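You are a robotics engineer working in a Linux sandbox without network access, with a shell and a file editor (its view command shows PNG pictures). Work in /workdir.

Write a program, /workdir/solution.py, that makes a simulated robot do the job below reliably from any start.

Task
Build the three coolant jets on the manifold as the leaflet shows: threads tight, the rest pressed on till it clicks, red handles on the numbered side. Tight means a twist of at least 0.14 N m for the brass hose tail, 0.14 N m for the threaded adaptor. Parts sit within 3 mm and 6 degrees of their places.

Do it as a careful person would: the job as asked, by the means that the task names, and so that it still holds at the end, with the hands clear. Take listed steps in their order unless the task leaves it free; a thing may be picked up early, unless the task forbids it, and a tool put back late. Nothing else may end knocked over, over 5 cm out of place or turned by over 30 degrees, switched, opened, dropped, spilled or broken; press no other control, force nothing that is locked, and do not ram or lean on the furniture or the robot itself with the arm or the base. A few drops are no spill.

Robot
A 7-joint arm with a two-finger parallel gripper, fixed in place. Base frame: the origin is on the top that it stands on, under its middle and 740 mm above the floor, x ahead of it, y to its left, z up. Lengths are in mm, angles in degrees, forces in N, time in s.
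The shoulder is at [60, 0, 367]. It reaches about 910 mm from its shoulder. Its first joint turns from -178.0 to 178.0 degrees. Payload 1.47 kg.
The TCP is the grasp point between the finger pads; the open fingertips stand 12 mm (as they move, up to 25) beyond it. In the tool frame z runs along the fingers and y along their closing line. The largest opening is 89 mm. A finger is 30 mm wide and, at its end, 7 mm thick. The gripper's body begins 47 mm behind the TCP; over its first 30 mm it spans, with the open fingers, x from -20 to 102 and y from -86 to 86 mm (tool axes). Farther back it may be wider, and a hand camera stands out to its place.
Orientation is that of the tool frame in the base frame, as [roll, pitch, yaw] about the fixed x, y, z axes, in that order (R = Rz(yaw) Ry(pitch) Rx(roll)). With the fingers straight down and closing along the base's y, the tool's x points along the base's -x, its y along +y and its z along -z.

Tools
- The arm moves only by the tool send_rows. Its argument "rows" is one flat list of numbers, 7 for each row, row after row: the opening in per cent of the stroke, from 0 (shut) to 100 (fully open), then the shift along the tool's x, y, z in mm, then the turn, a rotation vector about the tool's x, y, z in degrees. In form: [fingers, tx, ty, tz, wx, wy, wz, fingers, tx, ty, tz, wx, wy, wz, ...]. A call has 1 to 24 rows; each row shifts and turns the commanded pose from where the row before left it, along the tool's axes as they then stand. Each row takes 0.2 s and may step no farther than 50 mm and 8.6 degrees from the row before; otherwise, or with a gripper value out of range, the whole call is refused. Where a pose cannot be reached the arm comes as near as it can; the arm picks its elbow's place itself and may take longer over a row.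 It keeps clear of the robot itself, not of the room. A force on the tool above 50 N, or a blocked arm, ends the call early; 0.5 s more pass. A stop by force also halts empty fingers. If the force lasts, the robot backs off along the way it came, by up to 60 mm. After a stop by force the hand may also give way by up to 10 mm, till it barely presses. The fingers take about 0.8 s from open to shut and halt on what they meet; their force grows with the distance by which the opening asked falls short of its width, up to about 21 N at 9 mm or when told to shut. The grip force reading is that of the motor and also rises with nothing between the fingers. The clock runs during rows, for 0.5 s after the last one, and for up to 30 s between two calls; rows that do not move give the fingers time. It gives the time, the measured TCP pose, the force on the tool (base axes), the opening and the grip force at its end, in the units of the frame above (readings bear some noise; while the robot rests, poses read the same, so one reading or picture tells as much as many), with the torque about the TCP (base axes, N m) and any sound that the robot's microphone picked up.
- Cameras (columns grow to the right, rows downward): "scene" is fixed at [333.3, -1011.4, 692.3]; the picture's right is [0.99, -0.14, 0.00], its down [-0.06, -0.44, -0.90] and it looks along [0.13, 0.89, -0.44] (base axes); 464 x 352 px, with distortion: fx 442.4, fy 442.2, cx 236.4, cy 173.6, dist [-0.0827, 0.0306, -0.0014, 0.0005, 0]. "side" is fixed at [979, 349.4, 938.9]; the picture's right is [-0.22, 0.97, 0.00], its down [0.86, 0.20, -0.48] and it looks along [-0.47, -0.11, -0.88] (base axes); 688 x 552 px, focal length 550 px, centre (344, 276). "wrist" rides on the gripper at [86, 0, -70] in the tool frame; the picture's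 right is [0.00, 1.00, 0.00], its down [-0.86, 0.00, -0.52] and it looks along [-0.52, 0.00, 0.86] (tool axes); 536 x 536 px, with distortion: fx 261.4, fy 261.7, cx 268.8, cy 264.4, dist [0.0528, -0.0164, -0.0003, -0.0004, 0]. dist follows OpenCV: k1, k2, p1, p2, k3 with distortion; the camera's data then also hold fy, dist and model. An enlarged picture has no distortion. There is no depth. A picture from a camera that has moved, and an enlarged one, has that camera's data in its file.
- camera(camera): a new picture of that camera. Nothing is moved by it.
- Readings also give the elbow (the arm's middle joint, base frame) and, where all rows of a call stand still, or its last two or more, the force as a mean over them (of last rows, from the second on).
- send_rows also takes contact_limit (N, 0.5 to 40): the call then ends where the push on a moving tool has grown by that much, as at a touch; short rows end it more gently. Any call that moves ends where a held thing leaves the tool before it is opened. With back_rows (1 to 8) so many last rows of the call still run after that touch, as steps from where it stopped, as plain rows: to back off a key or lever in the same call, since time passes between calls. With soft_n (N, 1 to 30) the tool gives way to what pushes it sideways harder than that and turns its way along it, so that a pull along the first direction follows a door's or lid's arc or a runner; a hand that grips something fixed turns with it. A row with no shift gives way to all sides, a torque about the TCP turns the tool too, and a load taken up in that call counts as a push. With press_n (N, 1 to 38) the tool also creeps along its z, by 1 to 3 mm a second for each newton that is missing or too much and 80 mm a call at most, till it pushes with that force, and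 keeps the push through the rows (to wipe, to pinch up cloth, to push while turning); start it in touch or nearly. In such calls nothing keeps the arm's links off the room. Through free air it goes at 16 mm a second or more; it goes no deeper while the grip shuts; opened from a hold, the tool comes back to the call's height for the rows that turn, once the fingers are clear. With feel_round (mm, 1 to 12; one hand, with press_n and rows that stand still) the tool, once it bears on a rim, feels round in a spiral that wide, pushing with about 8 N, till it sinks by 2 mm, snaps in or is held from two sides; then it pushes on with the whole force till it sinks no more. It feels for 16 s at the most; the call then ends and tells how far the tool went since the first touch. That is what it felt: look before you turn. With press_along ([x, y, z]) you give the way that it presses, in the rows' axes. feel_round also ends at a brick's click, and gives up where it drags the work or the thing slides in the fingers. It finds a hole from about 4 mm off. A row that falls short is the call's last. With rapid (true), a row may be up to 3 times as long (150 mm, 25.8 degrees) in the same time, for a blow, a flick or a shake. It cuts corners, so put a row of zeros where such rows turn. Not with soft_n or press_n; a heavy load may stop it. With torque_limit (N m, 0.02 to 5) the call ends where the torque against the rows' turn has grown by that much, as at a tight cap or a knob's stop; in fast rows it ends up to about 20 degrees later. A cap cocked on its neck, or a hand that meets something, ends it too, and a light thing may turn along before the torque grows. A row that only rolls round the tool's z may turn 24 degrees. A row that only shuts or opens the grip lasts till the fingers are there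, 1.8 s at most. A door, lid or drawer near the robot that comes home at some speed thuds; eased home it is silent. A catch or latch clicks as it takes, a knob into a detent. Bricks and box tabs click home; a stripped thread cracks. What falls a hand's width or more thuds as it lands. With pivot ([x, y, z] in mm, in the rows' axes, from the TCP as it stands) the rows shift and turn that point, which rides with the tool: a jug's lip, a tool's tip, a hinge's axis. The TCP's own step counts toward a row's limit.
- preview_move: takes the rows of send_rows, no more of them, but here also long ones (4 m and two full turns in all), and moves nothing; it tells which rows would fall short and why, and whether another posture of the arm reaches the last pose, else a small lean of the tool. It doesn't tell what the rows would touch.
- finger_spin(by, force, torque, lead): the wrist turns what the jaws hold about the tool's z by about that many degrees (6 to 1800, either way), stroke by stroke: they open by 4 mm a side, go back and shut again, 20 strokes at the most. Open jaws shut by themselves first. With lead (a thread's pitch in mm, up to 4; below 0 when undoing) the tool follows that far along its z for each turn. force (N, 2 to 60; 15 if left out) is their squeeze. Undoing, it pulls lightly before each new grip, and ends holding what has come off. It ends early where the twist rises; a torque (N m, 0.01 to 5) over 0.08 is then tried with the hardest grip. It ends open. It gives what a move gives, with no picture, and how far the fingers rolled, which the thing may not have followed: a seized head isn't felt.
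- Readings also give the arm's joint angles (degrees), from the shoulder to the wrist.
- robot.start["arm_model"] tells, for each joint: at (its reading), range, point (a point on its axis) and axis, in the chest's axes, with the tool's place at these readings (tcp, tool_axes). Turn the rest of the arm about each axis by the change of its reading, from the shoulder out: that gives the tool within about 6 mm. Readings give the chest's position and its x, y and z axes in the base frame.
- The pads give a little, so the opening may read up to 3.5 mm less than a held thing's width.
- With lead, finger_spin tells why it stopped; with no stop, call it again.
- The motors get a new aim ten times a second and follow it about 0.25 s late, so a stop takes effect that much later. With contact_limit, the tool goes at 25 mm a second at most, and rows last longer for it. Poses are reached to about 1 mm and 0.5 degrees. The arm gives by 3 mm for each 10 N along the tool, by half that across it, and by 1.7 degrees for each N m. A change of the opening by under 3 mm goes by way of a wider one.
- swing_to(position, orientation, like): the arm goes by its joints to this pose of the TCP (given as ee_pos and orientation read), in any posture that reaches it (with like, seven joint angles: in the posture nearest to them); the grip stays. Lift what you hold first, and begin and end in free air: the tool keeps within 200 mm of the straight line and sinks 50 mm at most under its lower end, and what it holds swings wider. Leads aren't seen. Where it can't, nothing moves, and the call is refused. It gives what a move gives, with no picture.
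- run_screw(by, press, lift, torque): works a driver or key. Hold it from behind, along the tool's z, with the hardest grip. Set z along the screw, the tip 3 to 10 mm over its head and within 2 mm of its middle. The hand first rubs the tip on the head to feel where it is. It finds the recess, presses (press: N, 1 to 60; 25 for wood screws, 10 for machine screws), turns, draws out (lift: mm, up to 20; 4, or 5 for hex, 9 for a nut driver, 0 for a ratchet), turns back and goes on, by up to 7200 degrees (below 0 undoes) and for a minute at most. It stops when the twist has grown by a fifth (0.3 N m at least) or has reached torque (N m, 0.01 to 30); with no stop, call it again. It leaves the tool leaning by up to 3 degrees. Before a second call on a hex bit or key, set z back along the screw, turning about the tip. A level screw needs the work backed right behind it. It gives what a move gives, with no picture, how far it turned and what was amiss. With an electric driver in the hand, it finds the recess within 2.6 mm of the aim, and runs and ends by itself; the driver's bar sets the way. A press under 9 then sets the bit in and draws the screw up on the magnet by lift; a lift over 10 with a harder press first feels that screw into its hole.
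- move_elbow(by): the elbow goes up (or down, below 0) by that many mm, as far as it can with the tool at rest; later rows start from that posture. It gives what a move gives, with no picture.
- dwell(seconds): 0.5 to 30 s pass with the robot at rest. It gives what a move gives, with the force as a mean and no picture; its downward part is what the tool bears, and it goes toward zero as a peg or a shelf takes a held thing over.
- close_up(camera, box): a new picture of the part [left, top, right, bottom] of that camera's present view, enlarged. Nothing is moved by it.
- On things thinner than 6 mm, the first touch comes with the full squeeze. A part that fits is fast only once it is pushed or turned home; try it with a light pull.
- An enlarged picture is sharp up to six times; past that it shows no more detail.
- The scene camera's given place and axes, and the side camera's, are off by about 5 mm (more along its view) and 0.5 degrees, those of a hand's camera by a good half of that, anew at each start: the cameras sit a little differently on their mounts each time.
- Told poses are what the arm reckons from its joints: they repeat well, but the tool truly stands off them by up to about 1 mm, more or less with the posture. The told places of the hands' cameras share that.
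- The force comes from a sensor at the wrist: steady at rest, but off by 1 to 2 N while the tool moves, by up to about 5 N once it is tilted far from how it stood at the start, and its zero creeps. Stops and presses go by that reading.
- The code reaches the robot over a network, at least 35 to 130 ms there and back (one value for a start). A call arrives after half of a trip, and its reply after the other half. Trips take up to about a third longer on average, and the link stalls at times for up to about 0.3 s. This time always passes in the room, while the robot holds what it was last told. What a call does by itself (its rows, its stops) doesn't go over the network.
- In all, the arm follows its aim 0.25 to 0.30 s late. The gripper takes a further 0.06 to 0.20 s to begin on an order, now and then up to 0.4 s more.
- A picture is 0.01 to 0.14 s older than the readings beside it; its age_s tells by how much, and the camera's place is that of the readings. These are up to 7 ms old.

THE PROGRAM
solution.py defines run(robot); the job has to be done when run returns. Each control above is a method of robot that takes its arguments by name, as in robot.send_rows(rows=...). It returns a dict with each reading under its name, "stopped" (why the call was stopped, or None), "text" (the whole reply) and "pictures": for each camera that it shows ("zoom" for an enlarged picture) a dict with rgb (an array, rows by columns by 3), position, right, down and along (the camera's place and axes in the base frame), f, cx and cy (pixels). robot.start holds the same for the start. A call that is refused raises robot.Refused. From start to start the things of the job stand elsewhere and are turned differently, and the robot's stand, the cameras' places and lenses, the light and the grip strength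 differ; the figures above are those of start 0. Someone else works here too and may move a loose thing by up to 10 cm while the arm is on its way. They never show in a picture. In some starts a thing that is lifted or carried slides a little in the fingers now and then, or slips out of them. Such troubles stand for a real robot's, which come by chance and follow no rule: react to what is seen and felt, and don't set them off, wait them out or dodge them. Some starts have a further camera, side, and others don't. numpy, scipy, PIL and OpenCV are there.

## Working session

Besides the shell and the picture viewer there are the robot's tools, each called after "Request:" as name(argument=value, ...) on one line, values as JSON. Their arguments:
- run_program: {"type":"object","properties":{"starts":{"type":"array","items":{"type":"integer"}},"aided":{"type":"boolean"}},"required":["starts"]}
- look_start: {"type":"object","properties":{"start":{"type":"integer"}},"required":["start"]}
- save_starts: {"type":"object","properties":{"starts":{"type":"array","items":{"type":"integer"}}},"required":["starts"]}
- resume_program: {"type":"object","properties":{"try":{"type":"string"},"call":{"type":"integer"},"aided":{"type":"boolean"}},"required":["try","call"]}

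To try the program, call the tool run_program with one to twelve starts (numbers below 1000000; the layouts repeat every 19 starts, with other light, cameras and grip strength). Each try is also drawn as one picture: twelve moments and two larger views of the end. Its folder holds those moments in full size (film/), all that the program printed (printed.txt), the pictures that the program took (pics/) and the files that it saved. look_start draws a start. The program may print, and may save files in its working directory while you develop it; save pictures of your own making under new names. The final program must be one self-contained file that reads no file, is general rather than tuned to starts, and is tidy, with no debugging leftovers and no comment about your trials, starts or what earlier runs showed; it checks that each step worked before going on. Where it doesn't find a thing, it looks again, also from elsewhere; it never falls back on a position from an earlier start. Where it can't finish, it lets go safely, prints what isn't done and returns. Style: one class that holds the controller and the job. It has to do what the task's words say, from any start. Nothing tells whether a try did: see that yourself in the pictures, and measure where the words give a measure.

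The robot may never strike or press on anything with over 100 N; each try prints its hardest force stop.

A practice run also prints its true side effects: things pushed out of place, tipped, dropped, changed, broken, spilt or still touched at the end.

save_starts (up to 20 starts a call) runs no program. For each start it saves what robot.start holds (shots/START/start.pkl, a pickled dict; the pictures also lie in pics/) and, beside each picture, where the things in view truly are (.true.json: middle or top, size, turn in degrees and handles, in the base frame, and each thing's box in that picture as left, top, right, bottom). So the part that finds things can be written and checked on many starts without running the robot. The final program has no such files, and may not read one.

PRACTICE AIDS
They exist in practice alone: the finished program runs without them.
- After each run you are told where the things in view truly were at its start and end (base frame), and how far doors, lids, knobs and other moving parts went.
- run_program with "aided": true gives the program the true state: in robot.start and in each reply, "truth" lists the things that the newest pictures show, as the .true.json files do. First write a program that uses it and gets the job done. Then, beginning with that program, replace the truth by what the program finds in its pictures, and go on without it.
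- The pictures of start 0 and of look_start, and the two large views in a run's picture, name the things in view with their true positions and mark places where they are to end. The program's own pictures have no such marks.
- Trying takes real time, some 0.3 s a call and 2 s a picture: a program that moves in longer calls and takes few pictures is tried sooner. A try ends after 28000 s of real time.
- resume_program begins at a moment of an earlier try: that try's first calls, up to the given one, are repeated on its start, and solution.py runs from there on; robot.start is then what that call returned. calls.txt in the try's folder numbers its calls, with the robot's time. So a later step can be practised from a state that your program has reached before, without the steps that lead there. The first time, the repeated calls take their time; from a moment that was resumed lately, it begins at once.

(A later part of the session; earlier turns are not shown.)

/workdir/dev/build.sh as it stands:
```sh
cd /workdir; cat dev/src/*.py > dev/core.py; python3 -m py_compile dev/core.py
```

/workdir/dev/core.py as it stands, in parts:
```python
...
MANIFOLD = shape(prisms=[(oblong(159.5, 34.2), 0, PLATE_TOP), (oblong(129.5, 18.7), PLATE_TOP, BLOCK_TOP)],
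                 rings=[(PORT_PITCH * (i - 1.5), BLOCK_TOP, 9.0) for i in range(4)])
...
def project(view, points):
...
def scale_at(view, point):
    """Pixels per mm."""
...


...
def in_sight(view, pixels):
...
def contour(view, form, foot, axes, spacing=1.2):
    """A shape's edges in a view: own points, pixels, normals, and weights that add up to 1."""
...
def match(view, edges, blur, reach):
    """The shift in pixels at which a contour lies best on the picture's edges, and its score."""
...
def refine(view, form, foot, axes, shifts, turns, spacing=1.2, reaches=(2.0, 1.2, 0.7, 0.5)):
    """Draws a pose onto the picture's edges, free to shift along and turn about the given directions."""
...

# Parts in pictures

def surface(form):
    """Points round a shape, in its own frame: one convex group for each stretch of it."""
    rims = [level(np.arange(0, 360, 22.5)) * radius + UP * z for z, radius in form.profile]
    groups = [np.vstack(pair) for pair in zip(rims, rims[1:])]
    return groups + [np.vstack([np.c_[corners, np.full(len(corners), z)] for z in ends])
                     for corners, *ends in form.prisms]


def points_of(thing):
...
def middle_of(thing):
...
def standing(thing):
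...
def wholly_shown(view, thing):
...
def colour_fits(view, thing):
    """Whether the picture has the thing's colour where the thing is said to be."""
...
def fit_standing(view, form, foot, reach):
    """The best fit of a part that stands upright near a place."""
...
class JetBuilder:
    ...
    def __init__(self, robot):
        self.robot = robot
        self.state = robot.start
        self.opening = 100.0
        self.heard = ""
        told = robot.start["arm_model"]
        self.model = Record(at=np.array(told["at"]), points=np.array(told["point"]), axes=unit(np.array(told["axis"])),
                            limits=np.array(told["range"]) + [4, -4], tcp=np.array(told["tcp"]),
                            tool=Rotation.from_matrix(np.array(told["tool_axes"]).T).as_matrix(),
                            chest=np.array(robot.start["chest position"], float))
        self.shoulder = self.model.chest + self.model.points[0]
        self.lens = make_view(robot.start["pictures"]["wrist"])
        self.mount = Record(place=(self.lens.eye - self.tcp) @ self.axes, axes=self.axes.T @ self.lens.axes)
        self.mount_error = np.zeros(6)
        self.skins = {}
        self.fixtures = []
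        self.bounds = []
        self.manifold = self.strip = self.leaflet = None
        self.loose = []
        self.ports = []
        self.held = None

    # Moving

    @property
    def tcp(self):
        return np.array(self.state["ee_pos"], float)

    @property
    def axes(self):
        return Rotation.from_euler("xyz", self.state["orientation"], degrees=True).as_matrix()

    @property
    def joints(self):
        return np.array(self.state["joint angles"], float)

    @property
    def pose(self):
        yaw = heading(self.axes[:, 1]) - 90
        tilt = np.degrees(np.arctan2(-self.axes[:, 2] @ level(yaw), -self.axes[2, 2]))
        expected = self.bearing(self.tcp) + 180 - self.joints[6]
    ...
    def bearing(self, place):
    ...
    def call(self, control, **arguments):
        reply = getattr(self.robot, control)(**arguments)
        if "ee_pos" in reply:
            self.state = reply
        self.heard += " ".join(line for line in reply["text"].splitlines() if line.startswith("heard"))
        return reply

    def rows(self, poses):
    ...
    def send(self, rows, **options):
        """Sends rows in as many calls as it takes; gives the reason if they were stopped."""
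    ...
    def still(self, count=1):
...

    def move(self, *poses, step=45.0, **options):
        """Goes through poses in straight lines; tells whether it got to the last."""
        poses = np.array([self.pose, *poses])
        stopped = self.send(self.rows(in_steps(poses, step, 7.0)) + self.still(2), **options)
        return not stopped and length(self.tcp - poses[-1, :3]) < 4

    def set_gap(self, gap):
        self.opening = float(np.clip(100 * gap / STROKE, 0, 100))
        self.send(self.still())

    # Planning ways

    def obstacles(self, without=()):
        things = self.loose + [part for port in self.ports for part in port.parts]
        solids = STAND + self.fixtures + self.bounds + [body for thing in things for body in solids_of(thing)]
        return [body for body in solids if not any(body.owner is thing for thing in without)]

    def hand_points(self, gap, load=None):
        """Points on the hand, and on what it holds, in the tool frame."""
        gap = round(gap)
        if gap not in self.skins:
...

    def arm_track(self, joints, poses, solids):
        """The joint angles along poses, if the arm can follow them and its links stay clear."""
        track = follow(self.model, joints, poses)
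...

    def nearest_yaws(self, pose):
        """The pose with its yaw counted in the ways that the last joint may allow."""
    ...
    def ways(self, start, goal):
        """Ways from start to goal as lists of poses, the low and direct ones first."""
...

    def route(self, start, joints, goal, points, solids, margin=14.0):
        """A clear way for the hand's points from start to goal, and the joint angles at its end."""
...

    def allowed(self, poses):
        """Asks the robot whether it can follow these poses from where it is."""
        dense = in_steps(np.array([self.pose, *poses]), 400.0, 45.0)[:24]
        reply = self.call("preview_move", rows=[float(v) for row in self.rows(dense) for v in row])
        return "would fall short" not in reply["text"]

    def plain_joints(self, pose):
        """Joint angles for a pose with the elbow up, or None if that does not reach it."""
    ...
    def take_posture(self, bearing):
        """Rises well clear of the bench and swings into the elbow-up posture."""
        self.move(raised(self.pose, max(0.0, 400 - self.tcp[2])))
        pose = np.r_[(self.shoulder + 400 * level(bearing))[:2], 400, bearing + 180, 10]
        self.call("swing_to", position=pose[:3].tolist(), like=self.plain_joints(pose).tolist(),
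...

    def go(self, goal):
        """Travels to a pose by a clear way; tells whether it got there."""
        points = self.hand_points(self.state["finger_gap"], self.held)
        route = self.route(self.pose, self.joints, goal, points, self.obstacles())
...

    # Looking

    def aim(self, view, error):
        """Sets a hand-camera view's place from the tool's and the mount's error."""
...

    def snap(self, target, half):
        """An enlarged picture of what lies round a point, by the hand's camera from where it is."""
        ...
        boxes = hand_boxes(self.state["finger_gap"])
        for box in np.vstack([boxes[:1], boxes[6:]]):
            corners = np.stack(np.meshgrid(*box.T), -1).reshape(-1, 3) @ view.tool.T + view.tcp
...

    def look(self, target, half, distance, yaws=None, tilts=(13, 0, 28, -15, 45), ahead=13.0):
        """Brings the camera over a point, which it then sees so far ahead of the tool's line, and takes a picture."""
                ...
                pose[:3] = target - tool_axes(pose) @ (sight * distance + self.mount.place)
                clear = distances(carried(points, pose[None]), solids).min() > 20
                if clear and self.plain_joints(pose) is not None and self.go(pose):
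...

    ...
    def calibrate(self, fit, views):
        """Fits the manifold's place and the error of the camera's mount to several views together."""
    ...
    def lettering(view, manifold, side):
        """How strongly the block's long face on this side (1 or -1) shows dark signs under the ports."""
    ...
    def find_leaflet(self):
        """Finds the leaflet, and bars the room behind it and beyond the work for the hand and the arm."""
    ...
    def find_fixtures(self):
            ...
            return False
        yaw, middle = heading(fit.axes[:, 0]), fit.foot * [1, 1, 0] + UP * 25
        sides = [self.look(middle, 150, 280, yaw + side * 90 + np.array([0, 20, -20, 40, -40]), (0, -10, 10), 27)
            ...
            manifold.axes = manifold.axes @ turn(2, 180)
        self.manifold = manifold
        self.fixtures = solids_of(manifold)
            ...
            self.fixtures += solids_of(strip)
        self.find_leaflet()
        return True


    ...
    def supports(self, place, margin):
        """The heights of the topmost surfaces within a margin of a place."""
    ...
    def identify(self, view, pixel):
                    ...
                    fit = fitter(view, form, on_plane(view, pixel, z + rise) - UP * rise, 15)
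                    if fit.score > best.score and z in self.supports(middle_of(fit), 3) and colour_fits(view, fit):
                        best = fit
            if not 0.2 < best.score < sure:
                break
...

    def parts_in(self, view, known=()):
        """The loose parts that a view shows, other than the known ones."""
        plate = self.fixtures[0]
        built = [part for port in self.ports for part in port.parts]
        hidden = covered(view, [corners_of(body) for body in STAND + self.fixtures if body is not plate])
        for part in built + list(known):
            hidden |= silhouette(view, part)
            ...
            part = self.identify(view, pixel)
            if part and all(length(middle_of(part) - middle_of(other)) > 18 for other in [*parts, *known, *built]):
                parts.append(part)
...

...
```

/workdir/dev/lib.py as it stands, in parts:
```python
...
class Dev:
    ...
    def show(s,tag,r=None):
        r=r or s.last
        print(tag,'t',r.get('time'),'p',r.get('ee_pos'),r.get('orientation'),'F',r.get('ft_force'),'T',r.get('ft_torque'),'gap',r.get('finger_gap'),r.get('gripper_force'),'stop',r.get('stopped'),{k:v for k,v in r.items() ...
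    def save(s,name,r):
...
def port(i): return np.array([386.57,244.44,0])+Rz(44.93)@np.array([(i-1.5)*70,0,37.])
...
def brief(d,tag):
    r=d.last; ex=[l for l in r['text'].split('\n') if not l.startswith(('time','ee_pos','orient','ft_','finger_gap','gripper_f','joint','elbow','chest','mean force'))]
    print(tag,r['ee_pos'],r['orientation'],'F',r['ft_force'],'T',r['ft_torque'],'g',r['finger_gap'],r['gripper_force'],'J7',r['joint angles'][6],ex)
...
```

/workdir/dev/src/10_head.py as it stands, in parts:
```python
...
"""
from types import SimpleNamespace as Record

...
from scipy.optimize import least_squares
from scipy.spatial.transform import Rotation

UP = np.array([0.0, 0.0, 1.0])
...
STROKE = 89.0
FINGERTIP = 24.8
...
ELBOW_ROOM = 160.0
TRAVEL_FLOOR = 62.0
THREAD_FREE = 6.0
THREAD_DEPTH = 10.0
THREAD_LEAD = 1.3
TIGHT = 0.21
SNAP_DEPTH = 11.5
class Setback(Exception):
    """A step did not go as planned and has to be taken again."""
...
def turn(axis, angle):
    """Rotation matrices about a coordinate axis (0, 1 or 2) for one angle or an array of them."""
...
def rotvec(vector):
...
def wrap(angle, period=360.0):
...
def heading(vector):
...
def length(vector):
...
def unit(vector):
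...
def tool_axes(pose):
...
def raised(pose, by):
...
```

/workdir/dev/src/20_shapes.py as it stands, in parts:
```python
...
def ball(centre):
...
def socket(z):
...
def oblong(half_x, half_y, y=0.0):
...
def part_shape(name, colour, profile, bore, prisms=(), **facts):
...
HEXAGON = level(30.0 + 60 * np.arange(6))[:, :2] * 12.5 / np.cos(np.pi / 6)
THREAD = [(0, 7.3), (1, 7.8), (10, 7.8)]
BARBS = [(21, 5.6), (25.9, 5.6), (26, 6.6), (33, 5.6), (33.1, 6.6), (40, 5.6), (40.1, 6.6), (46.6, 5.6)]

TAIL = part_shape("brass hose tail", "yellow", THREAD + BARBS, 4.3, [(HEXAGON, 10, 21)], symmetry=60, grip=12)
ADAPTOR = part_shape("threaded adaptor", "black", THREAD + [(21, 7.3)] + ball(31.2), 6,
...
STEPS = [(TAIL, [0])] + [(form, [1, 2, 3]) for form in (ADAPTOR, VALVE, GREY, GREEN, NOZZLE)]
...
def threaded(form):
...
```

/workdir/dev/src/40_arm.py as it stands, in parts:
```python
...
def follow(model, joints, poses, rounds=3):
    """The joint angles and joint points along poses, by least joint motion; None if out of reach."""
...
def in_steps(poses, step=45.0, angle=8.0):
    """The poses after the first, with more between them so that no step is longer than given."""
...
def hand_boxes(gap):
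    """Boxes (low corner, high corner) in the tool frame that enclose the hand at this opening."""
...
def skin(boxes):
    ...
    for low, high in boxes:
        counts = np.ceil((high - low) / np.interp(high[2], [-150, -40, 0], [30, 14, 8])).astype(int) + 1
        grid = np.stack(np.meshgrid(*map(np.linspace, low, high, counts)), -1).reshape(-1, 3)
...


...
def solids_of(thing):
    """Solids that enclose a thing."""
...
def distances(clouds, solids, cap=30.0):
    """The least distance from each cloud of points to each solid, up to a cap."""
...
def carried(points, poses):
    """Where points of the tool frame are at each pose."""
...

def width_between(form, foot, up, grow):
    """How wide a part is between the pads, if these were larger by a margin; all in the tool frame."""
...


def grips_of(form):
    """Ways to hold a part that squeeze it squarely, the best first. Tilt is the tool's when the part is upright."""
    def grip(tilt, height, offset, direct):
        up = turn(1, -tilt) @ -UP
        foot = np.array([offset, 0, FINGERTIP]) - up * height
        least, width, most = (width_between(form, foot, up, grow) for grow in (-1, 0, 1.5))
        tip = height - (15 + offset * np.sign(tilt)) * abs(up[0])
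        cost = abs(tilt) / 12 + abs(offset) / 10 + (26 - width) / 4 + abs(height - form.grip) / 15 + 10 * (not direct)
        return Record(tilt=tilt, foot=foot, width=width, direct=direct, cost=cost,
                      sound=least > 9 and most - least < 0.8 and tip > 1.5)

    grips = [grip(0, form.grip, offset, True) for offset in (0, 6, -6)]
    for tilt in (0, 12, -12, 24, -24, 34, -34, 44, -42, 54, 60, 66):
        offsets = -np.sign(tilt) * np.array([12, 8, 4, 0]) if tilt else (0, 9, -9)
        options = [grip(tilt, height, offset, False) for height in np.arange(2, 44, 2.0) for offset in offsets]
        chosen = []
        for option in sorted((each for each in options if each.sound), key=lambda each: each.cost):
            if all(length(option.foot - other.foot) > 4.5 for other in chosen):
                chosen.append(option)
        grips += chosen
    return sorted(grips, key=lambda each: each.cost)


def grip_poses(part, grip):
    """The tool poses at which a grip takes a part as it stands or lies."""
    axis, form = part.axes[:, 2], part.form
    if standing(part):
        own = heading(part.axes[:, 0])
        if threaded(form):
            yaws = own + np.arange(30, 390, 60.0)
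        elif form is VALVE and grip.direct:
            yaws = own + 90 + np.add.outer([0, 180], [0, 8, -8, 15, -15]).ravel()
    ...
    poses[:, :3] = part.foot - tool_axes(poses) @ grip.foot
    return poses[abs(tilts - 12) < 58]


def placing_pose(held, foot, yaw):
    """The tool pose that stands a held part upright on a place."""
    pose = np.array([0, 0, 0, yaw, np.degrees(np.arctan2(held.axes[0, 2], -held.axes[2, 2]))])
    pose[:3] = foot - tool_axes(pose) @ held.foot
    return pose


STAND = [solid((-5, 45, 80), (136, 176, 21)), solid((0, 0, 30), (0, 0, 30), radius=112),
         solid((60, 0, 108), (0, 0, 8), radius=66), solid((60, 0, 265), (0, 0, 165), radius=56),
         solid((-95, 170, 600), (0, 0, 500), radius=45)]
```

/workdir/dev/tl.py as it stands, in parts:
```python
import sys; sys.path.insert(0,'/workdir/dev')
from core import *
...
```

```bash
cd /workdir; python3 - <<'E'
p='dev/src/20_shapes.py'; s=open(p).read()
a=s.index('TAIL = part_shape'); b=s.index('STEPS =')
s=s[:a]+'''# A part's grip is the height of the fingertips over its foot, its lean one from which it rights itself.
TAIL = part_shape("brass hose tail", "yellow", THREAD + BARBS, 4.3, [(HEXAGON, 10, 21)],
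                  symmetry=60, grip=12, lean=8)
ADAPTOR = part_shape("threaded adaptor", "black", THREAD + [(21, 7.3)] + ball(31.2), 6, [(HEXAGON, 10, 21)],
                     symmetry=60, grip=12, lean=8)
VALVE = part_shape("coolant valve", "black",
                   socket(0)[:-1] + [(14, 11.4), (32.5, 11.4), (34.5, 9.8), (34.6, 7.3)] + ball(45.2), 6,
                   [(oblong(2.5, 3.6, -16.9), 14.5, 35.5)], symmetry=360, grip=16, lean=12)
GREY = part_shape("long grey hose piece", "grey", socket(0) + [(20.4, 8.5)] + socket(20.5) + ball(47.2), 6,
                  symmetry=0, grip=19, lean=12)
GREEN = part_shape("short green hose piece", "green", socket(0) + ball(26.7), 6, symmetry=0, grip=2, lean=24)
NOZZLE = part_shape("yellow nozzle", "yellow", socket(0) + [(38, 4.2)], 2.9, symmetry=0, grip=2, lean=30)
'''+s[b:]
open(p,'w').write(s)
p='dev/src/10_head.py'; s=open(p).read()
s=s.replace("TRAVEL_FLOOR","MOST_TILT = 66.0\nTRAVEL_FLOOR",1)
open(p,'w').write(s)
p='dev/src/40_arm.py'; s=open(p).read()
a=s.index('def width_between'); b=s.index('def grip_poses')
s=s[:a]+'''def grips_of(form):
    """Ways to hold a part that squeeze it squarely, the best first.

    A grip gives the part's foot in the tool frame and the tool's tilt at which the part is upright.
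    The direct ones are fit for mounting it.
    """
    along, across = np.meshgrid(np.arange(0.25, form.height, 0.5), np.arange(-12, 12.1))
    radius = np.interp(along, *form.profile.T)
    radius[threaded(form) & (along > 10) & (along < 21)] = 12.5
    half = np.sqrt(np.maximum(radius ** 2 - across ** 2, 0))
    grips = []
    for tilt in (0, 12, -12, 24, -24, 34, -34, 44, -42, 54, 60, *np.arange(0, form.lean + 1, 4) + MOST_TILT):
        up, side = turn(1, -tilt) @ -UP, turn(1, -tilt)[:, 0] * (1 if tilt >= 0 else -1)
        corner = np.array([-15 if tilt >= 0 else 15, 0, FINGERTIP])
        heights = np.union1d(np.arange(2, 42, 4 if tilt < 60 else 2), form.grip)
        for height in heights:
            for offset in np.arange(-3, 22, 6) if tilt < 60 else np.arange(-12, 7, 1.0):
                foot = corner - up * height + side * offset
                x, z = (foot[k] + up[k] * along + side[k] * across for k in (0, 2))
                beyond = np.maximum(abs(x) - 15, z - FINGERTIP)
                width = 2 * half[beyond < 1].max(initial=0)
                contact = ((beyond < -1) & (across == 0) & (2 * half > width - 0.8)).sum() / 2
                if width > 12 and contact >= 2.5:
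                    direct = tilt == 0 and height == form.grip and abs(foot[0]) < 7
                    cost = (10 * (not direct) + abs(tilt) / 12 + (26 - width) / 6 + 6 / min(contact, 10)
                            + abs(height - form.grip) / 30 + abs(foot[0]) / 10 * (tilt == 0))
                    grips.append(Record(tilt=tilt, foot=foot, width=width, direct=direct, cost=cost))
    return sorted(grips, key=lambda grip: grip.cost)


'''+s[b:]
a=s.index('def placing_pose'); b=s.index('STAND = [')
s=s[:a]+'''def placing_pose(held, foot, yaw):
    """The tool pose that stands a held part on a place, as nearly upright as the tool can tilt."""
    upright = np.degrees(np.arctan2(held.axes[0, 2], -held.axes[2, 2]))
    pose = np.array([0, 0, 0, yaw, min(upright, MOST_TILT)])
    lift = held.form.profile[0, 1] * np.sin(np.radians(upright - pose[4]))
    pose[:3] = foot + UP * lift - tool_axes(pose) @ held.foot
    return pose


def lowest(points, pose):
    return (points @ tool_axes(pose)[2]).min() + pose[2]


'''+s[b:]
s=s.replace("return poses[abs(tilts - 12) < 58]","return poses[(tilts > -46) & (tilts <= MOST_TILT)]")
open(p,'w').write(s)
E
sh dev/build.sh; cd dev; python3 - <<'E'
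from tl import *
from scipy.spatial import ConvexHull
for f,_ in STEPS:
    t=time.time(); G=grips_of(f); print(f.name,len(G),sum(g.tilt<60 for g in G),sum(g.direct for g in G),round(time.time()-t,1))
    for lean in {TAIL.name:(90,95,105),ADAPTOR.name:(90,105),VALVE.name:(90,95),GREY.name:(90,),GREEN.name:(90,99),NOZZLE.name:(90,106)}[f.name]:
        ax=turn(1,lean)@turn(2,0); p=Record(form=f,foot=np.zeros(3),axes=ax); p.foot[2]=-np.vstack(surface(f)[:len(f.profile)-(f is VALVE)]).dot(ax[2]).min()
        ok=[]
        for g in G:
            pts=np.stack(np.meshgrid([0,1],[0,1],[0,1]),-1).reshape(-1,3)
            B=hand_boxes(g.width); P=np.vstack([b[0]+pts*(b[1]-b[0]) for b in B])
            for pose in grip_poses(p,g):
                if lowest(P,pose)>1.3:
                    h=Record(form=f,foot=g.foot,axes=tool_axes(pose).T@ax); q=placing_pose(h,np.zeros(3),0)
                    if lowest(P,q)>1.3: ok.append((int(g.tilt),round(pose[4]),round(g.width,1),round(g.cost,1),round(lowest(P,pose),1),round(lowest(P,q),1)))
        print('  ',lean,len(ok),np.array(ok[:3]).tolist())
E
```

```text
brass hose tail 1269 308 3 0.1
   90 209 [[-24.0, 66.0, 25.0, 13.2, 6.1, 2.0], [-24.0, 66.0, 25.0, 13.7, 6.1, 6.0], [-34.0, 56.0, 25.0, 14.1, 2.6, 2.0]]
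   95 108 [[-34.0, 61.0, 25.0, 14.1, 2.8, 2.0], [-34.0, 61.0, 25.0, 14.9, 2.4, 6.0], [-34.0, 61.0, 25.0, 15.0, 8.8, 2.0]]
   105 23 [[-42.0, 63.0, 25.0, 15.5, 4.7, 2.0], [66.0, -39.0, 25.0, 16.8, 2.0, 2.0], [70.0, -35.0, 25.0, 16.9, 1.7, 2.6]]
threaded adaptor 871 219 3 0.1
   90 122 [[-24.0, 66.0, 25.0, 13.2, 6.1, 2.0], [-24.0, 66.0, 25.0, 13.7, 6.1, 6.0], [-34.0, 56.0, 25.0, 14.1, 2.6, 2.0]]
   105 24 [[-42.0, 63.0, 25.0, 15.5, 5.0, 2.0], [66.0, -39.0, 25.0, 16.8, 2.3, 2.0], [70.0, -35.0, 25.0, 16.9, 2.0, 2.6]]
coolant valve 1320 295 3 0.1
   90 302 [[-24.0, 66.0, 22.8, 13.3, 6.3, 13.9], [-24.0, 66.0, 22.8, 13.3, 6.3, 9.9], [-24.0, 66.0, 22.8, 13.5, 6.3, 15.9]]
   95 127 [[-34.0, 61.0, 22.8, 14.2, 2.0, 9.9], [-34.0, 61.0, 22.8, 14.2, 1.6, 13.9], [-34.0, 61.0, 22.8, 14.3, 2.3, 5.9]]
long grey hose piece 1643 329 3 0.1
   90 433 [[-24.0, 66.0, 25.5, 13.0, 6.3, 10.0], [-24.0, 66.0, 25.5, 13.2, 6.3, 6.0], [-24.0, 66.0, 25.5, 13.2, 6.3, 14.0]]
short green hose piece 883 120 3 0.1
   90 348 [[-24.0, 66.0, 19.5, 14.4, 6.3, 9.8], [-24.0, 66.0, 19.5, 14.7, 6.3, 13.8], [-34.0, 56.0, 19.5, 15.3, 2.8, 9.9]]
   99 87 [[-34.0, 65.0, 19.5, 15.7, 5.9, 9.9], [-42.0, 57.0, 19.5, 15.8, 2.6, 5.9], [-42.0, 57.0, 19.5, 16.2, 2.0, 9.9]]
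yellow nozzle 270 29 3 0.1
   90 137 [[70.0, -20.0, 25.5, 16.8, 1.5, 2.8], [70.0, -20.0, 25.5, 17.1, 2.5, 2.8], [74.0, -16.0, 25.5, 17.2, 2.5, 3.4]]
   106 27 [[86.0, -20.0, 25.5, 18.1, 2.0, 5.4], [86.0, -20.0, 25.5, 18.1, 3.0, 5.7], [90.0, -16.0, 25.5, 18.4, 2.1, 5.2]]
```

```bash
cd /workdir; python3 - <<'E'
p='dev/src/40_arm.py'; s=open(p).read()
s=s.replace("[-150, -40, 0], [30, 14, 8]","[-150, -90, 0], [30, 14, 8]")
s=s.replace('''def lowest(points, pose):
    return (points @ tool_axes(pose)[2]).min() + pose[2]
''','''def lowest(points, pose):
    return (points @ tool_axes(pose)[2]).min() + pose[2]


def hover_over(pose, points, slanted=False):
    """The pose from which to come in on a pose, straight down or along the fingers."""
    way = -tool_axes(pose)[:, 2] if slanted else UP
    return np.r_[pose[:3] + way / way[2] * max(TRAVEL_FLOOR - lowest(points, pose), 25), pose[3:]]


def blocked(eye, targets, solids):
    """Which targets a solid hides from an eye."""
    steps = np.r_[np.arange(12, 130, 9), np.arange(135, 420, 24)][:, None]
    steps = np.minimum(steps, length(eye - targets)[:, None, None])
    return distances(targets[:, None] + unit(eye - targets)[:, None] * steps, solids, 1.0).min(1) < 1
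''')
open(p,'w').write(s)

p='dev/src/50_control.py'; s=open(p).read()
s=s.replace("        self.ports = []\n","        self.ports = []\n        self.grips = {form.name: grips_of(form) for form, _ in STEPS}\n        self.bench = None\n")
s=s.replace('''        reply = getattr(self.robot, control)(**arguments)
''','''        try:
            reply = getattr(self.robot, control)(**arguments)
        except self.robot.Refused as refusal:
            raise Setback(f"{control} was refused: {refusal}") from refusal
''')
a=s.index('    def move(self'); b=s.index('    # Planning ways')
s=s[:a]+'''    def move(self, *poses, step=45.0, **options):
        """Goes through poses in straight lines; gives the reason if it was stopped."""
        poses = np.array([self.pose, *poses])
        poses[1:, 3] += wrap(poses[1, 3] - poses[0, 3]) - (poses[1, 3] - poses[0, 3]) if len(poses) == 2 else 0
        stopped = self.send(self.rows(in_steps(poses, step, 7.0)) + self.still(2), **options)
        if self.held and self.state["finger_gap"] < self.held.width - 7:
            raise Setback(f"the {self.held.form.name} slipped out of the fingers")
        return stopped or ("it fell short" if length(self.tcp - poses[-1, :3]) > 6 else None)

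    def reach(self, *poses, **options):
        """Goes through poses where nothing is to be met."""
        stopped = self.move(*poses, **options)
        if stopped:
            raise Setback(f"the hand was stopped: {stopped}")

    def set_gap(self, gap):
        self.opening = float(np.clip(100 * gap / STROKE, 0, 100))
        self.send(self.still())

'''+s[b:]
s=s.replace('''    def obstacles(self, without=()):
        things = self.loose + [part for port in self.ports for part in port.parts]
        solids = STAND + self.fixtures + self.bounds + [body for thing in things for body in solids_of(thing)]
        return [body for body in solids if not any(body.owner is thing for thing in without)]
''','''    @property
    def built(self):
        return [part for port in self.ports for part in port.parts]

    def obstacles(self, without=()):
        things = [thing for thing in self.loose + self.built if not any(thing is other for other in without)]
        return STAND + self.fixtures + self.bounds + [body for thing in things for body in solids_of(thing)]
''')
a=s.index('        rims = [level'); b=s.index('    def arm_track')
s=s[:a]+"        return np.vstack([self.skins[gap], points_of(load)[::3]])\n\n"+s[b:]
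a=s.index('    def route(self'); b=s.index('    def allowed')
s=s[:a]+'''    def route(self, goal, onward, margin=14.0):
        """A clear way to a pose, from which the arm can also go on to another."""
        start, solids = self.pose, self.obstacles()
        points = self.hand_points(self.state["finger_gap"], self.held)
        floor = min(TRAVEL_FLOOR, lowest(points, start), lowest(points, goal)) - 4
        for goal in self.nearest_yaws(goal):
            last = [] if onward is None else [np.r_[onward[:3], goal[3] + wrap(onward[3] - goal[3]), onward[4]]]
            ends = distances(carried(points, np.array([start, goal])), solids, margin)
            needed = ends.min(0) - 2 * (ends.min(0) > 2.5) - 0.01
            tries = 0
            for way in self.ways(start, goal):
                clouds = carried(points, in_steps(np.array(way), 20.0, 10.0))
                if clouds[..., 2].min() < floor or (distances(clouds, solids, margin) < needed).any():
                    continue
                if self.arm_track(self.joints, in_steps(np.array(way + last), 25.0, 10.0), solids) is not None:
                    if self.allowed(way[1:] + last):
                        return way[1:]
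                    tries += 1
                    if tries == 2:
                        break
        return None

'''+s[b:]
s=s.replace("        self.move(raised(self.pose, max(0.0, 400 - self.tcp[2])))\n","        self.move(raised(self.pose, max(0.0, 400 - self.tcp[2])))\n")
a=s.index('    def go(self'); b=s.index('    # Looking')
s=s[:a]+'''    def go(self, goal, onward=None):
        """Travels to a pose if there is a clear way; tells whether there was."""
        way = self.route(goal, onward) if self.plain_joints(goal) is not None else None
        if way:
            self.reach(self.pose, *way)
        return bool(way)

'''+s[b:]
s=s.replace("def snap(self, target, half):","def snap(self, target, half, fingers=True):").replace("np.vstack([boxes[:1], boxes[6:]])","np.vstack([boxes[:1], boxes[6:]]) if fingers else boxes[:1]")
a=s.index('                clear = distances(carried(points, pose[None])')
s=s[:a]+'''                if (lowest(points, pose) > TRAVEL_FLOOR and distances(carried(points, pose[None]), solids).min() > 20
                        and not blocked(self.eye_at(pose), target[None], self.screens)[0] and self.go(pose)):
                    return self.snap(target, half)
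        return None

'''
s=s.replace('''    def aim(self''','''    @property
    def screens(self):
        """The solids that may hide something."""
        return STAND + self.fixtures + [solids_of(part)[0] for part in self.built]

    def eye_at(self, pose):
        return pose[:3] + tool_axes(pose) @ self.mount.place

    def aim(self''')
open(p,'w').write(s)

p='dev/src/60_survey.py'; s=open(p).read()
a=s.index('        yaw, middle = heading(fit.axes'); b=s.index('        self.manifold = manifold')
s=s[:a]+'''        close = {}
        for side, end in ((1, 1), (1, -1), (-1, -1), (-1, 1)):
            yaws = heading(fit.axes[:, 0]) + side * 90 + np.array([0, 20, -20, 40, -40, 60, -60])
            middle = fit.foot * [1, 1, 0] + fit.axes[:, 0] * end * 85 + UP * 25
            close[side, end] = self.look(middle, 90, 200, yaws, (0, -10, 10, 25), 29)
        close = {place: view for place, view in close.items() if view}
        if len(close) < 2:
            return False
        manifold = self.calibrate(fit, [first, *close.values()])
        if sum(side * (self.lettering(view, manifold, -side) - 0.2) for (side, _), view in close.items()) < 0:
            manifold.axes = manifold.axes @ turn(2, 180)
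'''+s[b:]
s=s.replace('''        self.find_leaflet()
        return True
''','''        self.ports = [Record(place=manifold.foot + manifold.axes @ [x, 0, z], parts=[]) for x, z, _ in MANIFOLD.rings]
        self.find_leaflet()
        return True
''')
open(p,'w').write(s)

p='dev/src/65_map.py'; s=open(p).read()
s=s.replace("        built = [part for port in self.ports for part in port.parts]\n","        known = [*known, *self.built]\n").replace("for part in built + list(known):","for part in known:").replace("[*parts, *known, *built]","parts + known")
s=s.replace('''                    if fit.score > best.score and z in self.supports(middle_of(fit), 3) and colour_fits(view, fit):''','''                    if fit.score > best.score and z == max(self.supports(middle_of(fit), 5)) and colour_fits(view, fit):''')
s=s.replace("            if not 0.2 < best.score < sure:","            if best.score > sure:")
s+='''
    def sees(self, view, places):
        """Which places on the bench a view shows so well that a part there would be found."""
        around = np.array([[18, 0, 0], [-18, 0, 0], [0, 18, 0], [0, -18, 0], [0, 0, 52]])
        shown = in_sight(view, project(view, places[:, None] + around)).all(1) & (places @ view.axes[:, 2] > view.eye @ view.axes[:, 2])
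        return shown & ~blocked(view.eye, places + UP * 12, self.screens)

    def notice(self, view):
        """Brings what is known of the loose parts up to date with a view."""
        held = [self.in_world(self.held, view)] if self.held else []
        kept, confirmed = [], []
        for part in self.loose:
            if wholly_shown(view, part):
                fit = fit_standing(view, part.form, part.foot, 6) if standing(part) else Record(score=0)
                if fit.score > 0.68 and colour_fits(view, fit):
                    confirmed.append(fit)
                    continue
            kept.append(part)
        found = confirmed + self.parts_in(view, confirmed + held)
        for part in found:
            part.view = view
        for part in kept:
            if not any(length(middle_of(part) - middle_of(other)) < 22 for other in found):
                if not self.sees(view, (middle_of(part) * [1, 1, 0])[None])[0]:
                    found.append(part)
        self.loose = found

    def lacking(self):
        """The shapes of which fewer parts are known than the job needs."""
        known = self.loose + self.built + [self.held] * bool(self.held)
        return [form for form, ports in STEPS if sum(part.form is form for part in known) < len(ports)]

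    def search(self, near):
        """Looks over the bench, from a place outward, till no part is lacking or all has been seen twice."""
        cells = np.stack(np.meshgrid(np.arange(-500, 501, 25), np.arange(-200, 301, 25), 0), -1).reshape(-1, 3)
        cells = cells @ self.manifold.axes.T + self.manifold.foot
        column = cells[:, None] + UP * np.array([[20], [45], [70]])
        cells = cells[(distances(column, STAND + self.fixtures).min(1) > 10) & (self.radius(cells) < 900)]
        for half, distance, tilts in ((190, 400, (13, 0, 28, -15, -28, 45)), (130, 300, (-10, 30, 13, -28, 45))):
            unseen = cells
            while self.lacking() and len(unseen):
                crowd = (length(cells[:, None] - unseen) < half * 0.9).sum(1)
                target = cells[np.argmax(crowd * np.exp(-length(cells - near) / 500))]
                view = self.look(target + UP * 15, half, distance, tilts=tilts)
                left = unseen
                if view:
                    self.notice(view)
                    left = unseen[~self.sees(view, unseen)]
                if len(left) == len(unseen):
                    hard = unseen[length(unseen - target).argmin()]
                    view = self.look(hard + UP * 15, 100, 280, tilts=tilts)
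                    if view:
                        self.notice(view)
                    left = unseen[length(unseen - hard) > 70]
                unseen = left
'''
open(p,'w').write(s)
E
cat > dev/src/70_job.py <<'E'

    # Picking up and putting down

    @staticmethod
    def in_world(held, view):
        return Record(form=held.form, foot=view.tcp + view.tool @ held.foot, axes=view.tool @ held.axes)

    def grasps(self, part):
        """Ways to take a part that keep the hand clear of all else, the best first."""
        solids, screens = self.obstacles(without=[part]), self.screens
        handle = solids_of(part)[1:] if part.form is VALVE and standing(part) else []
        out_of_reach = set()
        for grip in self.grips[part.form.name]:
            if standing(part) and grip.tilt > 54:
                continue
            gap = grip.width + 17 + 4 * threaded(part.form)
            shut, spread = self.hand_points(grip.width), self.hand_points(gap)
            poses = np.array([pose for pose in grip_poses(part, grip) if lowest(shut, pose) > 1.3
                              and tuple(pose[3:].round()) not in out_of_reach]).reshape(-1, 5)
            if not len(poses):
                continue
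            poses = poses[(distances(carried(spread, poses), solids).min(1) > 2.5)
                          & (distances(carried(shut, poses), handle).min(1, initial=9) > 2)]
            options = []
            for pose in poses:
                load = Record(form=part.form, foot=grip.foot, axes=tool_axes(pose).T @ part.axes)
                if lowest(shut, placing_pose(load, np.zeros(3), 0)) < 1.3:
                    continue
                points = self.hand_points(gap, load)
                for slanted in (False, True)[:1 + (abs(pose[4]) > 5)]:
                    hover = hover_over(pose, points, slanted)
                    room = distances(carried(spread, np.linspace(hover, pose, 7)), solids).min()
                    if room > 2.5 and distances(carried(points_of(load), np.linspace(hover, pose, 4)[:3]), solids).min() > 2:
                        cost = (abs(wrap(self.bearing(pose) + 180 - pose[3])) / 60 - min(room, 9) / 2
                                + abs(wrap(pose[3] - self.pose[3])) / 90
                                + 5 * blocked(self.eye_at(hover), middle_of(part)[None], screens)[0]
                                + (part.form is VALVE) * 3 * (load.axes[0, 1] + 4 * abs(load.axes[1, 1])))
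                        options.append(Record(grip=grip, gap=gap, pose=pose, hover=hover, cost=cost))
                        break
            for option in sorted(options, key=lambda option: option.cost):
                if self.plain_joints(option.pose) is None or self.plain_joints(option.hover) is None:
                    out_of_reach.add(tuple(option.pose[3:].round()))
                else:
                    yield option

    def approach(self, part):
        """Brings the open hand over a part, and gives the grasp that is to follow."""
        for grasp in islice(self.grasps(part), 40):
            if abs(self.state["finger_gap"] - grasp.gap) > 3:
                self.set_gap(grasp.gap)
            if self.go(grasp.hover, grasp.pose):
                return grasp
        raise Setback(f"no way was found to take a {part.form.name}")

    def pick(self, part):
        """Takes a loose part, after a last look at it from close by."""
        grasp = self.approach(part)
        for _ in range(3):
            view = self.snap(middle_of(part), 60)
            self.notice(view)
            alike = [other for other in self.loose if other.form is part.form]
            found = min(alike, key=lambda other: length(other.foot - part.foot), default=None)
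            if found is None or length(found.foot - part.foot) > 40:
                raise Setback(f"a {part.form.name} is no longer where it was", part.foot)
            part, grasp = found, self.approach(found)
            if length(self.tcp - view.tcp) < 25 and (self.axes.T @ view.tool).trace() > 2.7:
                break
        self.reach(grasp.pose, step=10, contact_limit=6)
        self.set_gap(0)
        if abs(self.state["finger_gap"] - grasp.grip.width) > 7.5:
            raise Setback(f"the fingers did not close on the {part.form.name}", part.foot)
        self.loose = [other for other in self.loose if other is not part]
        self.held = Record(form=part.form, foot=(part.foot - self.tcp) @ self.axes, axes=self.axes.T @ part.axes,
                           width=self.state["finger_gap"], direct=grasp.grip.direct and standing(part))
        self.held.foot[1] -= middle_of(self.held)[1]
        self.reach(grasp.hover, step=20)

    def check_held(self, view):
        """Measures how the held part sits in the fingers."""
        held, tool = self.held, view.tool
        told = self.in_world(held, view)
        middle, ray = middle_of(told), unit(middle_of(told) - view.eye)
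        scale = scale_at(view, middle)
        turns = [tool[:, 1]] + [told.axes[:, 2]] * (held.form is VALVE)
        best = refine(view, held.form, told.foot, told.axes, tool.T, turns)
        if best.score < 0.6 or length(best.foot - told.foot) > 2:
            guesses = []
            for tilt in (0, 10, -10, 20, -20, 35, -35, 50, -50, 70, -70, 90, -90):
                for depth in (0, 5, 10, -5):
                    axes = rotvec(tool[:, 1] * tilt) @ told.axes
                    foot = middle + ray * depth - axes[:, 2] * held.form.height / 2
                    shift, score = match(view, contour(view, held.form, foot, axes), 0.5 * scale, 12 * scale)
                    guesses.append((score, foot + view.axes[:, :2] @ shift / scale, axes))
            for _, foot, axes in sorted(guesses, key=lambda guess: -guess[0])[:3]:
                fit = refine(view, held.form, foot, axes, tool.T, turns)
                best = fit if fit.score > best.score + 0.03 else best
        if best.score > 0.35:
            held.foot, held.axes = (best.foot - view.tcp) @ tool, tool.T @ best.axes
        return best.score

    def let_go(self):
        """Opens the fingers, and gives the part as they left it."""
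        part = self.in_world(self.held, Record(tcp=self.tcp, tool=self.axes))
        gap, self.held = self.held.width + 16, None
        self.set_gap(gap)
        return part

    def free_places(self):
        """Places on the bench, between the things that stood on it, where a part is easy to take; the best first."""
        cells = np.stack(np.meshgrid(np.arange(-400, 401, 15), np.arange(-160, 201, 15), 0), -1).reshape(-1, 3)
        cells = cells @ self.manifold.axes.T + self.manifold.foot
        cells = cells[(cells[:, :2] @ self.bench[:, :2].T + self.bench[:, 2]).max(1) < -10]
        cells = cells[(self.radius(cells) > 290) & (self.radius(cells) < 640)]
        room = distances(cells[:, None] + UP * np.array([[3], [30], [70]]), self.obstacles(), 70).min(1)
        room = np.minimum(room, np.min([length((cells - port.place)[:, :2]) for port in self.ports], 0) - 55)
        cost = length((cells - self.tcp)[:, :2]) / 15 - room
        return cells[room > 32][np.argsort(cost[room > 32])]

    def put_down(self):
        """Stands the held part on a free place."""
        for place in self.free_places()[:120:3]:
            for yaw in self.bearing(place) + 180 + np.array([0, 30, -30, 60, -60, 90, -90, 130, -130]):
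                pose, hover, room = self.landing(place, yaw)
                if room > 8 and self.go(hover, pose):
                    view = self.snap(place + UP * 45, 75, fingers=False)
                    self.check_held(view)
                    self.notice(view)
                    pose, hover, room = self.landing(place, yaw)
                    if room < 4:
                        raise Setback("the place chosen for a part is not free")
                    self.reach(hover)
                    self.reach(raised(pose, 5), step=15)
                    self.move(raised(pose, -0.7), step=1.0, contact_limit=3)
                    part = self.let_go()
                    self.loose.append(Record(form=part.form, foot=part.foot * [1, 1, 0],
                                             axes=turn(2, heading(part.axes[:, 0]))))
                    self.reach(hover, step=15)
                    return
        raise Setback(f"no free place was found for a {self.held.form.name}")

    def landing(self, foot, yaw, without=()):
        """The pose that stands the held part on a place, the pose over it, and the open hand's room between."""
        pose, points = placing_pose(self.held, foot, yaw), self.hand_points(self.held.width + 16)
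        hover = hover_over(pose, self.hand_points(self.held.width, self.held))
        return pose, hover, distances(carried(points, np.linspace(hover, pose, 6)), self.obstacles(without)).min()

    # Building

    @staticmethod
    def seat(port, below):
        """Where the foot of a part ends up that goes on top of so many others."""
        if not below:
            return port.place - UP * THREAD_DEPTH
        under = port.parts[below - 1]
        return under.foot + under.axes[:, 2] * (under.form.height - SNAP_DEPTH)

    def in_the_way(self, port, form):
        """A loose part that the fingers could touch while they work at a port."""
        tips = self.seat(port, len(port.parts)) + UP * (form.grip + FINGERTIP)
        clouds = carried(self.hand_points(41), np.array([[*tips, yaw, 0] for yaw in range(0, 360, 20)]))
        return next((part for part in self.loose if distances(clouds, solids_of(part)).min() < 2.5), None)

    def fetch(self, port, form):
        """Ends with a part of this shape in a grip fit for mounting it."""
        for _ in range(8):
            if self.held and not (self.held.form is form and self.held.direct):
                self.put_down()
            if self.held:
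                return
            part = self.in_the_way(port, form)
            if part and part.form is not form:
                self.pick(part)
                continue
            if not any(other.form is form for other in self.loose):
                self.search(port.place)
            alike = [other for other in self.loose if other.form is form]
            if not alike:
                break
            self.pick(part or min(alike, key=lambda other: length((other.foot - port.place)[:2])))
        raise Setback(f"no {form.name} could be fetched")

    def mounting_yaws(self):
        along = heading(self.manifold.axes[:, 0])
        if self.held.form is VALVE:
            return [along - heading(tool_axes(placing_pose(self.held, np.zeros(3), 0)) @ self.held.axes[:, 0])]
        return along + np.array([90, -90, 60, 120, -60, -120, 0, 180])

    def mount_on(self, port):
        """Sets the held part into its port or presses it onto its jet, and lets go of it."""
        form, seat = self.held.form, self.seat(port, len(port.parts))
        depth = THREAD_DEPTH if threaded(form) else SNAP_DEPTH
        for yaw in self.mounting_yaws():
            pose, _, room = self.landing(seat, yaw, port.parts)
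            if room > 1 and self.go(raised(pose, depth + 26), pose):
                break
        else:
            self.held.direct = False
            raise Setback(f"the {form.name} can't be brought to its place in this grip")
        view = self.snap(seat + UP * (depth + 26), 45, fingers=False)
        self.check_held(view)
        if port.parts:
            under = port.parts[-1]
            fit = refine(view, under.form, under.foot, under.axes, np.eye(3)[:2], [])
            if fit.score > 0.45 and length(fit.foot - under.foot) < 4:
                seat = seat + fit.foot - under.foot
        pose = placing_pose(self.held, seat, self.mounting_yaws()[0] if form is VALVE else yaw)
        if abs(pose[4]) > 15:
            self.held.direct = False
            raise Setback(f"the {form.name} has turned in the fingers")
        self.reach(raised(pose, depth + 3), step=12)
        if threaded(form):
            self.set_in(pose)
        else:
            self.press_on(pose)
        part = self.let_go()
        part.tight = False
        port.parts.append(part)
        self.reach(raised(self.pose, form.height - form.grip + 22), step=15)

    def set_in(self, seated):
        """Lowers a threaded part into its port till it rests on the thread."""
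        resting = raised(seated, THREAD_DEPTH - THREAD_FREE)
        self.move(raised(resting, -1), step=1.5, contact_limit=4)
        if self.tcp[2] > resting[2] + 2.5:
            self.send(self.still(4), press_n=8, feel_round=4)
        if self.tcp[2] > resting[2] + 2.5:
            raise Setback(f"the {self.held.form.name} did not go into its port")

    def press_on(self, seated):
        """Presses a held part down till it clicks, and takes the push off again."""
        self.heard = ""
        for further in (1, 3.5, 6):
            self.move(raised(seated, -further), step=1.5, contact_limit=25)
            if "snap" in self.heard:
                break
        self.move(np.r_[self.tcp[:2], max(self.tcp[2], seated[2]), seated[3:]], step=2)

    def check_top(self, port):
        """Looks at the part that went on last; gives how far it stands over its seat, or None if it is gone."""
        part, seat = port.parts[-1], self.seat(port, len(port.parts) - 1)
        view = self.snap(middle_of(part), 40)
        fits = []
        for rise in (0, 4, 8, 11):
            fit = fit_standing(view, part.form, seat + UP * rise, 3)
            turns = [UP] * bool(part.form.symmetry)
            fits.append(refine(view, part.form, fit.foot, fit.axes, np.eye(3), turns))
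        fit = max(fits, key=lambda fit: fit.score)
        if fit.score < 0.45 or not colour_fits(view, fit):
            return None
        ray = middle_of(fit) - view.eye
        slide = -(fit.foot - seat)[:2] @ ray[:2] / (ray[:2] @ ray[:2])
        part.foot, part.axes, part.fit = np.r_[seat[:2], fit.foot[2] + slide * ray[2]], fit.axes, fit
        return part.foot[2] - seat[2]

    def close_in(self, part, gap):
        """Brings the open fingers down round a part on the manifold."""
        grip = self.grips[part.form.name][0]
        poses = grip_poses(part, grip)
        pose = poses[np.argmin(abs(wrap(poses[:, 3] - self.pose[3])))]
        self.set_gap(gap)
        self.reach(np.r_[pose[:2], self.tcp[2], pose[3:]])
        self.reach(pose, step=10, contact_limit=6)

    def tighten(self, part):
        """Screws a part in; tells whether the twist rose to what is tight."""
        above = self.pose
        self.close_in(part, 38)
        reply = self.call("finger_spin", by=1800, lead=THREAD_LEAD, torque=TIGHT)
        self.opening = 100 * self.state["finger_gap"] / STROKE
        self.reach(raised(self.pose, above[2] - self.tcp[2]), step=15)
        self.go(above)
        return "torque asked for" in (reply["stopped"] or "")

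    def press_top(self, part, rise):
        """Presses a perched part home with the shut fingers."""
        above = self.pose
        touch = np.r_[part.foot + UP * (part.form.height + FINGERTIP), above[3], 0]
        self.set_gap(0)
        self.reach(raised(touch, 4))
        self.move(raised(touch, -rise - 10), step=1.5, contact_limit=32)
        self.reach(raised(touch, 12))
        self.set_gap(42)
        self.reach(above)

    def twist(self, part, by):
        """Turns a valve on its ball."""
        above = self.pose
        self.close_in(part, 40)
        self.set_gap(0)
        self.move(self.pose + [0, 0, 0, by, 0], torque_limit=0.12)
        self.set_gap(40)
        self.reach(raised(self.pose, above[2] - self.tcp[2]), step=15)

    def secure(self, port):
        """Checks the part that went on last, and works on it till it is fast and rightly turned."""
        part = port.parts[-1]
        for _ in range(6):
            rise = self.check_top(port)
            if rise is None:
                port.parts.pop()
                raise Setback(f"the {part.form.name} did not stay in its place", port.place)
            askew = wrap(heading(self.manifold.axes[:, 0]) - heading(part.axes[:, 0]))
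            if threaded(part.form) and not (part.tight and rise < 2):
                part.tight = self.tighten(part)
            elif rise > 3:
                self.press_top(part, rise)
            elif part.form is VALVE and abs(askew) > 3.5:
                self.twist(part, askew)
            else:
                part.foot = self.seat(port, len(port.parts) - 1)
                return
        raise Setback(f"the {part.form.name} could not be made fast")

    def recover(self, place):
        """After a setback: backs away upward, and looks for what may have moved or fallen."""
        if self.held and self.state["finger_gap"] < self.held.width - 7:
            self.held = None
            self.call("dwell", seconds=2)
        if not self.held:
            self.set_gap(45)
        rise = TRAVEL_FLOOR - lowest(self.hand_points(self.state["finger_gap"], self.held), self.pose)
        self.move(raised(self.pose, max(rise, 30)), step=15, contact_limit=10)
        if not self.held:
            view = self.look(place * [1, 1, 0] + UP * 15, 150, 330)
            if view:
                self.notice(view)
            self.search(place)

    def add(self, port, form):
        """Adds one part to a port or its jet; tells whether it is fast there."""
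        count, trouble = len(port.parts) + 1, None
        for _ in range(10):
            try:
                if trouble:
                    self.recover(trouble[1] if len(trouble) > 1 else self.tcp)
                if len(port.parts) < count:
                    self.fetch(port, form)
                    self.mount_on(port)
                self.secure(port)
                return True
            except Setback as setback:
                trouble = setback.args
                print(f"Trying again, as {trouble[0]}.")
        return False

    def run(self):
        if not self.find_fixtures():
            print("Nothing is done: the manifold was not found.")
            return
        self.search(self.manifold.foot)
        stood = [points_of(thing) for thing in (self.manifold, *self.loose)]
        self.bench = ConvexHull(np.vstack(stood)[:, :2]).equations
        for form, numbers in STEPS:
            for number in numbers:
                if not self.add(self.ports[number], form):
                    print(f"Not done: the {form.name} at port {number or 'IN'}, and all that follows.")
                    return
        self.move(raised(self.pose, 80))
        print("The three jets are built.")
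E
sed -i 's/^from types import SimpleNamespace as Record/from itertools import islice\nfrom types import SimpleNamespace as Record/; s/^from scipy.spatial.transform/from scipy.spatial import ConvexHull\nfrom scipy.spatial.transform/' dev/src/10_head.py
cat > dev/wrap.py <<'E'
import sys,pickle,time,os
sys.path.insert(0,'/workdir/dev')
import core
from core import *
LOG=open('log.txt','a')
def log(*a): print(*a,file=LOG,flush=True)
core.print=lambda *a: (log('>>>',*a),print(*a) if not str(a[0]).startswith('Trying') else None)
np.set_printoptions(precision=1,suppress=True,linewidth=200)
def slim(t): return None if t is None else Record(**{k:(v.name if k=='form' else v) for k,v in vars(t).items() if k not in('view','fit')})
def lean(ax): return round(float(np.degrees(np.arccos(min(1,ax[2,2])))),1)
class Dev(JetBuilder):
    nview=0; ncall=0; truth=None; verbose=False
    def call(s,control,**k):
        r=super().call(control,**k); s.ncall+=1
        if r.get('truth') and r['pictures']: s.truth=r['truth']
        if control=='preview_move' and 'would fall short' in r['text']: log('   preview:',r['text'][:160].replace('\n','|'))
        if r['stopped'] or 'heard' in r['text'] or control=='finger_spin' or (s.verbose and 'contact_limit' in k):
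            log('   #%d'%s.ncall,control,r.get('ee_pos'),r.get('ft_force'),r.get('finger_gap'),[l[:100] for l in r['text'].split('\n') if not l.startswith(('time','ee_pos','orient','ft_','finger_gap','gripper_f','joint','elbow','chest','mean force','stops so far','force, mean'))])
        return r
    def snap(s,target,half,fingers=True):
        v=super().snap(target,half,fingers); s.nview+=1; v.n=s.nview
        pickle.dump(dict(view=Record(**{**vars(v),'free':v.free.astype(np.uint8)}),truth=s.truth,target=target,half=half,manifold=s.manifold,call=s.ncall,mount=s.mount,error=s.mount_error,held=slim(s.held),gap=s.state['finger_gap'],loose=[slim(p) for p in s.loose],built=[[slim(p) for p in q.parts] for q in s.ports]),open('v%03d.pkl'%s.nview,'wb'))
        return v
    def err(s,p):
        if not s.truth: return ''
        c=middle_of(p)-(p.axes[:,1]*3.5 if p.form is VALVE else 0)
        t=min((t for t in s.truth if t['name']==p.form.name),key=lambda t:length(t['centre']-c),default=None)
        return '' if t is None else 'err %s yaw %.0f/%s tilt %s/%s'%(c-t['centre'],heading(p.axes[:,0]),t['yaw'],lean(p.axes),t['tilt'])
    def find_fixtures(s):
        ok=super().find_fixtures(); m=s.manifold
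        if ok: log('man',m.foot,heading(m.axes[:,0]).round(2),s.mount_error.round(2).tolist(),'strip',s.strip and round(s.strip.score,2),'leaflet',s.leaflet and round(s.leaflet.score,2)); pickle.dump((m,s.strip,s.leaflet,s.mount_error),open('fix.pkl','wb'))
        return ok
    def search(s,near):
        n=s.nview; super().search(near); log('search v%d..%d loose %d lacking %s'%(n+1,s.nview,len(s.loose),[f.name for f in s.lacking()]))
    def add(s,port,form):
        log('==',form.name,[p is port for p in s.ports].index(True),'#%d t=%.0f'%(s.ncall,s.state['time'])); return super().add(port,form)
    def approach(s,part):
        g=super().approach(part); s.last=(g,part); return g
    def pick(s,part):
        super().pick(part); g,p=s.last
        log(' pick v%d #%d'%(s.nview,s.ncall),p.foot,round(getattr(p,'score',0),2),s.err(p),'| pose',g.pose[3:],'gt',g.grip.tilt,'direct' if s.held.direct else 'RELAY','gap',s.held.width,'foot',s.held.foot)
    def check_held(s,view):
        f=s.held.foot.copy(); sc=super().check_held(view)
        log(' held v%d %.2f'%(view.n,sc),'moved',s.held.foot-f,s.err(s.in_world(s.held,view))); return sc
    def put_down(s):
        super().put_down(); log(' put #%d'%s.ncall,s.loose[-1].foot)
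    def check_top(s,port):
        r=super().check_top(port); p=port.parts[-1]
        log(' top v%d #%d'%(s.nview,s.ncall),None if r is None else (round(float(r),1),round(p.fit.score,2),p.fit.foot-p.foot,s.err(p))); return r
E
sh dev/build.sh
cat > solution.py <<'E'
import sys
sys.path.insert(0,'/workdir/dev')
from wrap import *
def run(robot):
    s=Dev(robot); s.verbose=True; t=time.time()
    s.run()
    log('real',time.time()-t,'sim',s.state['time'])
E
```

```text
(no output)
```

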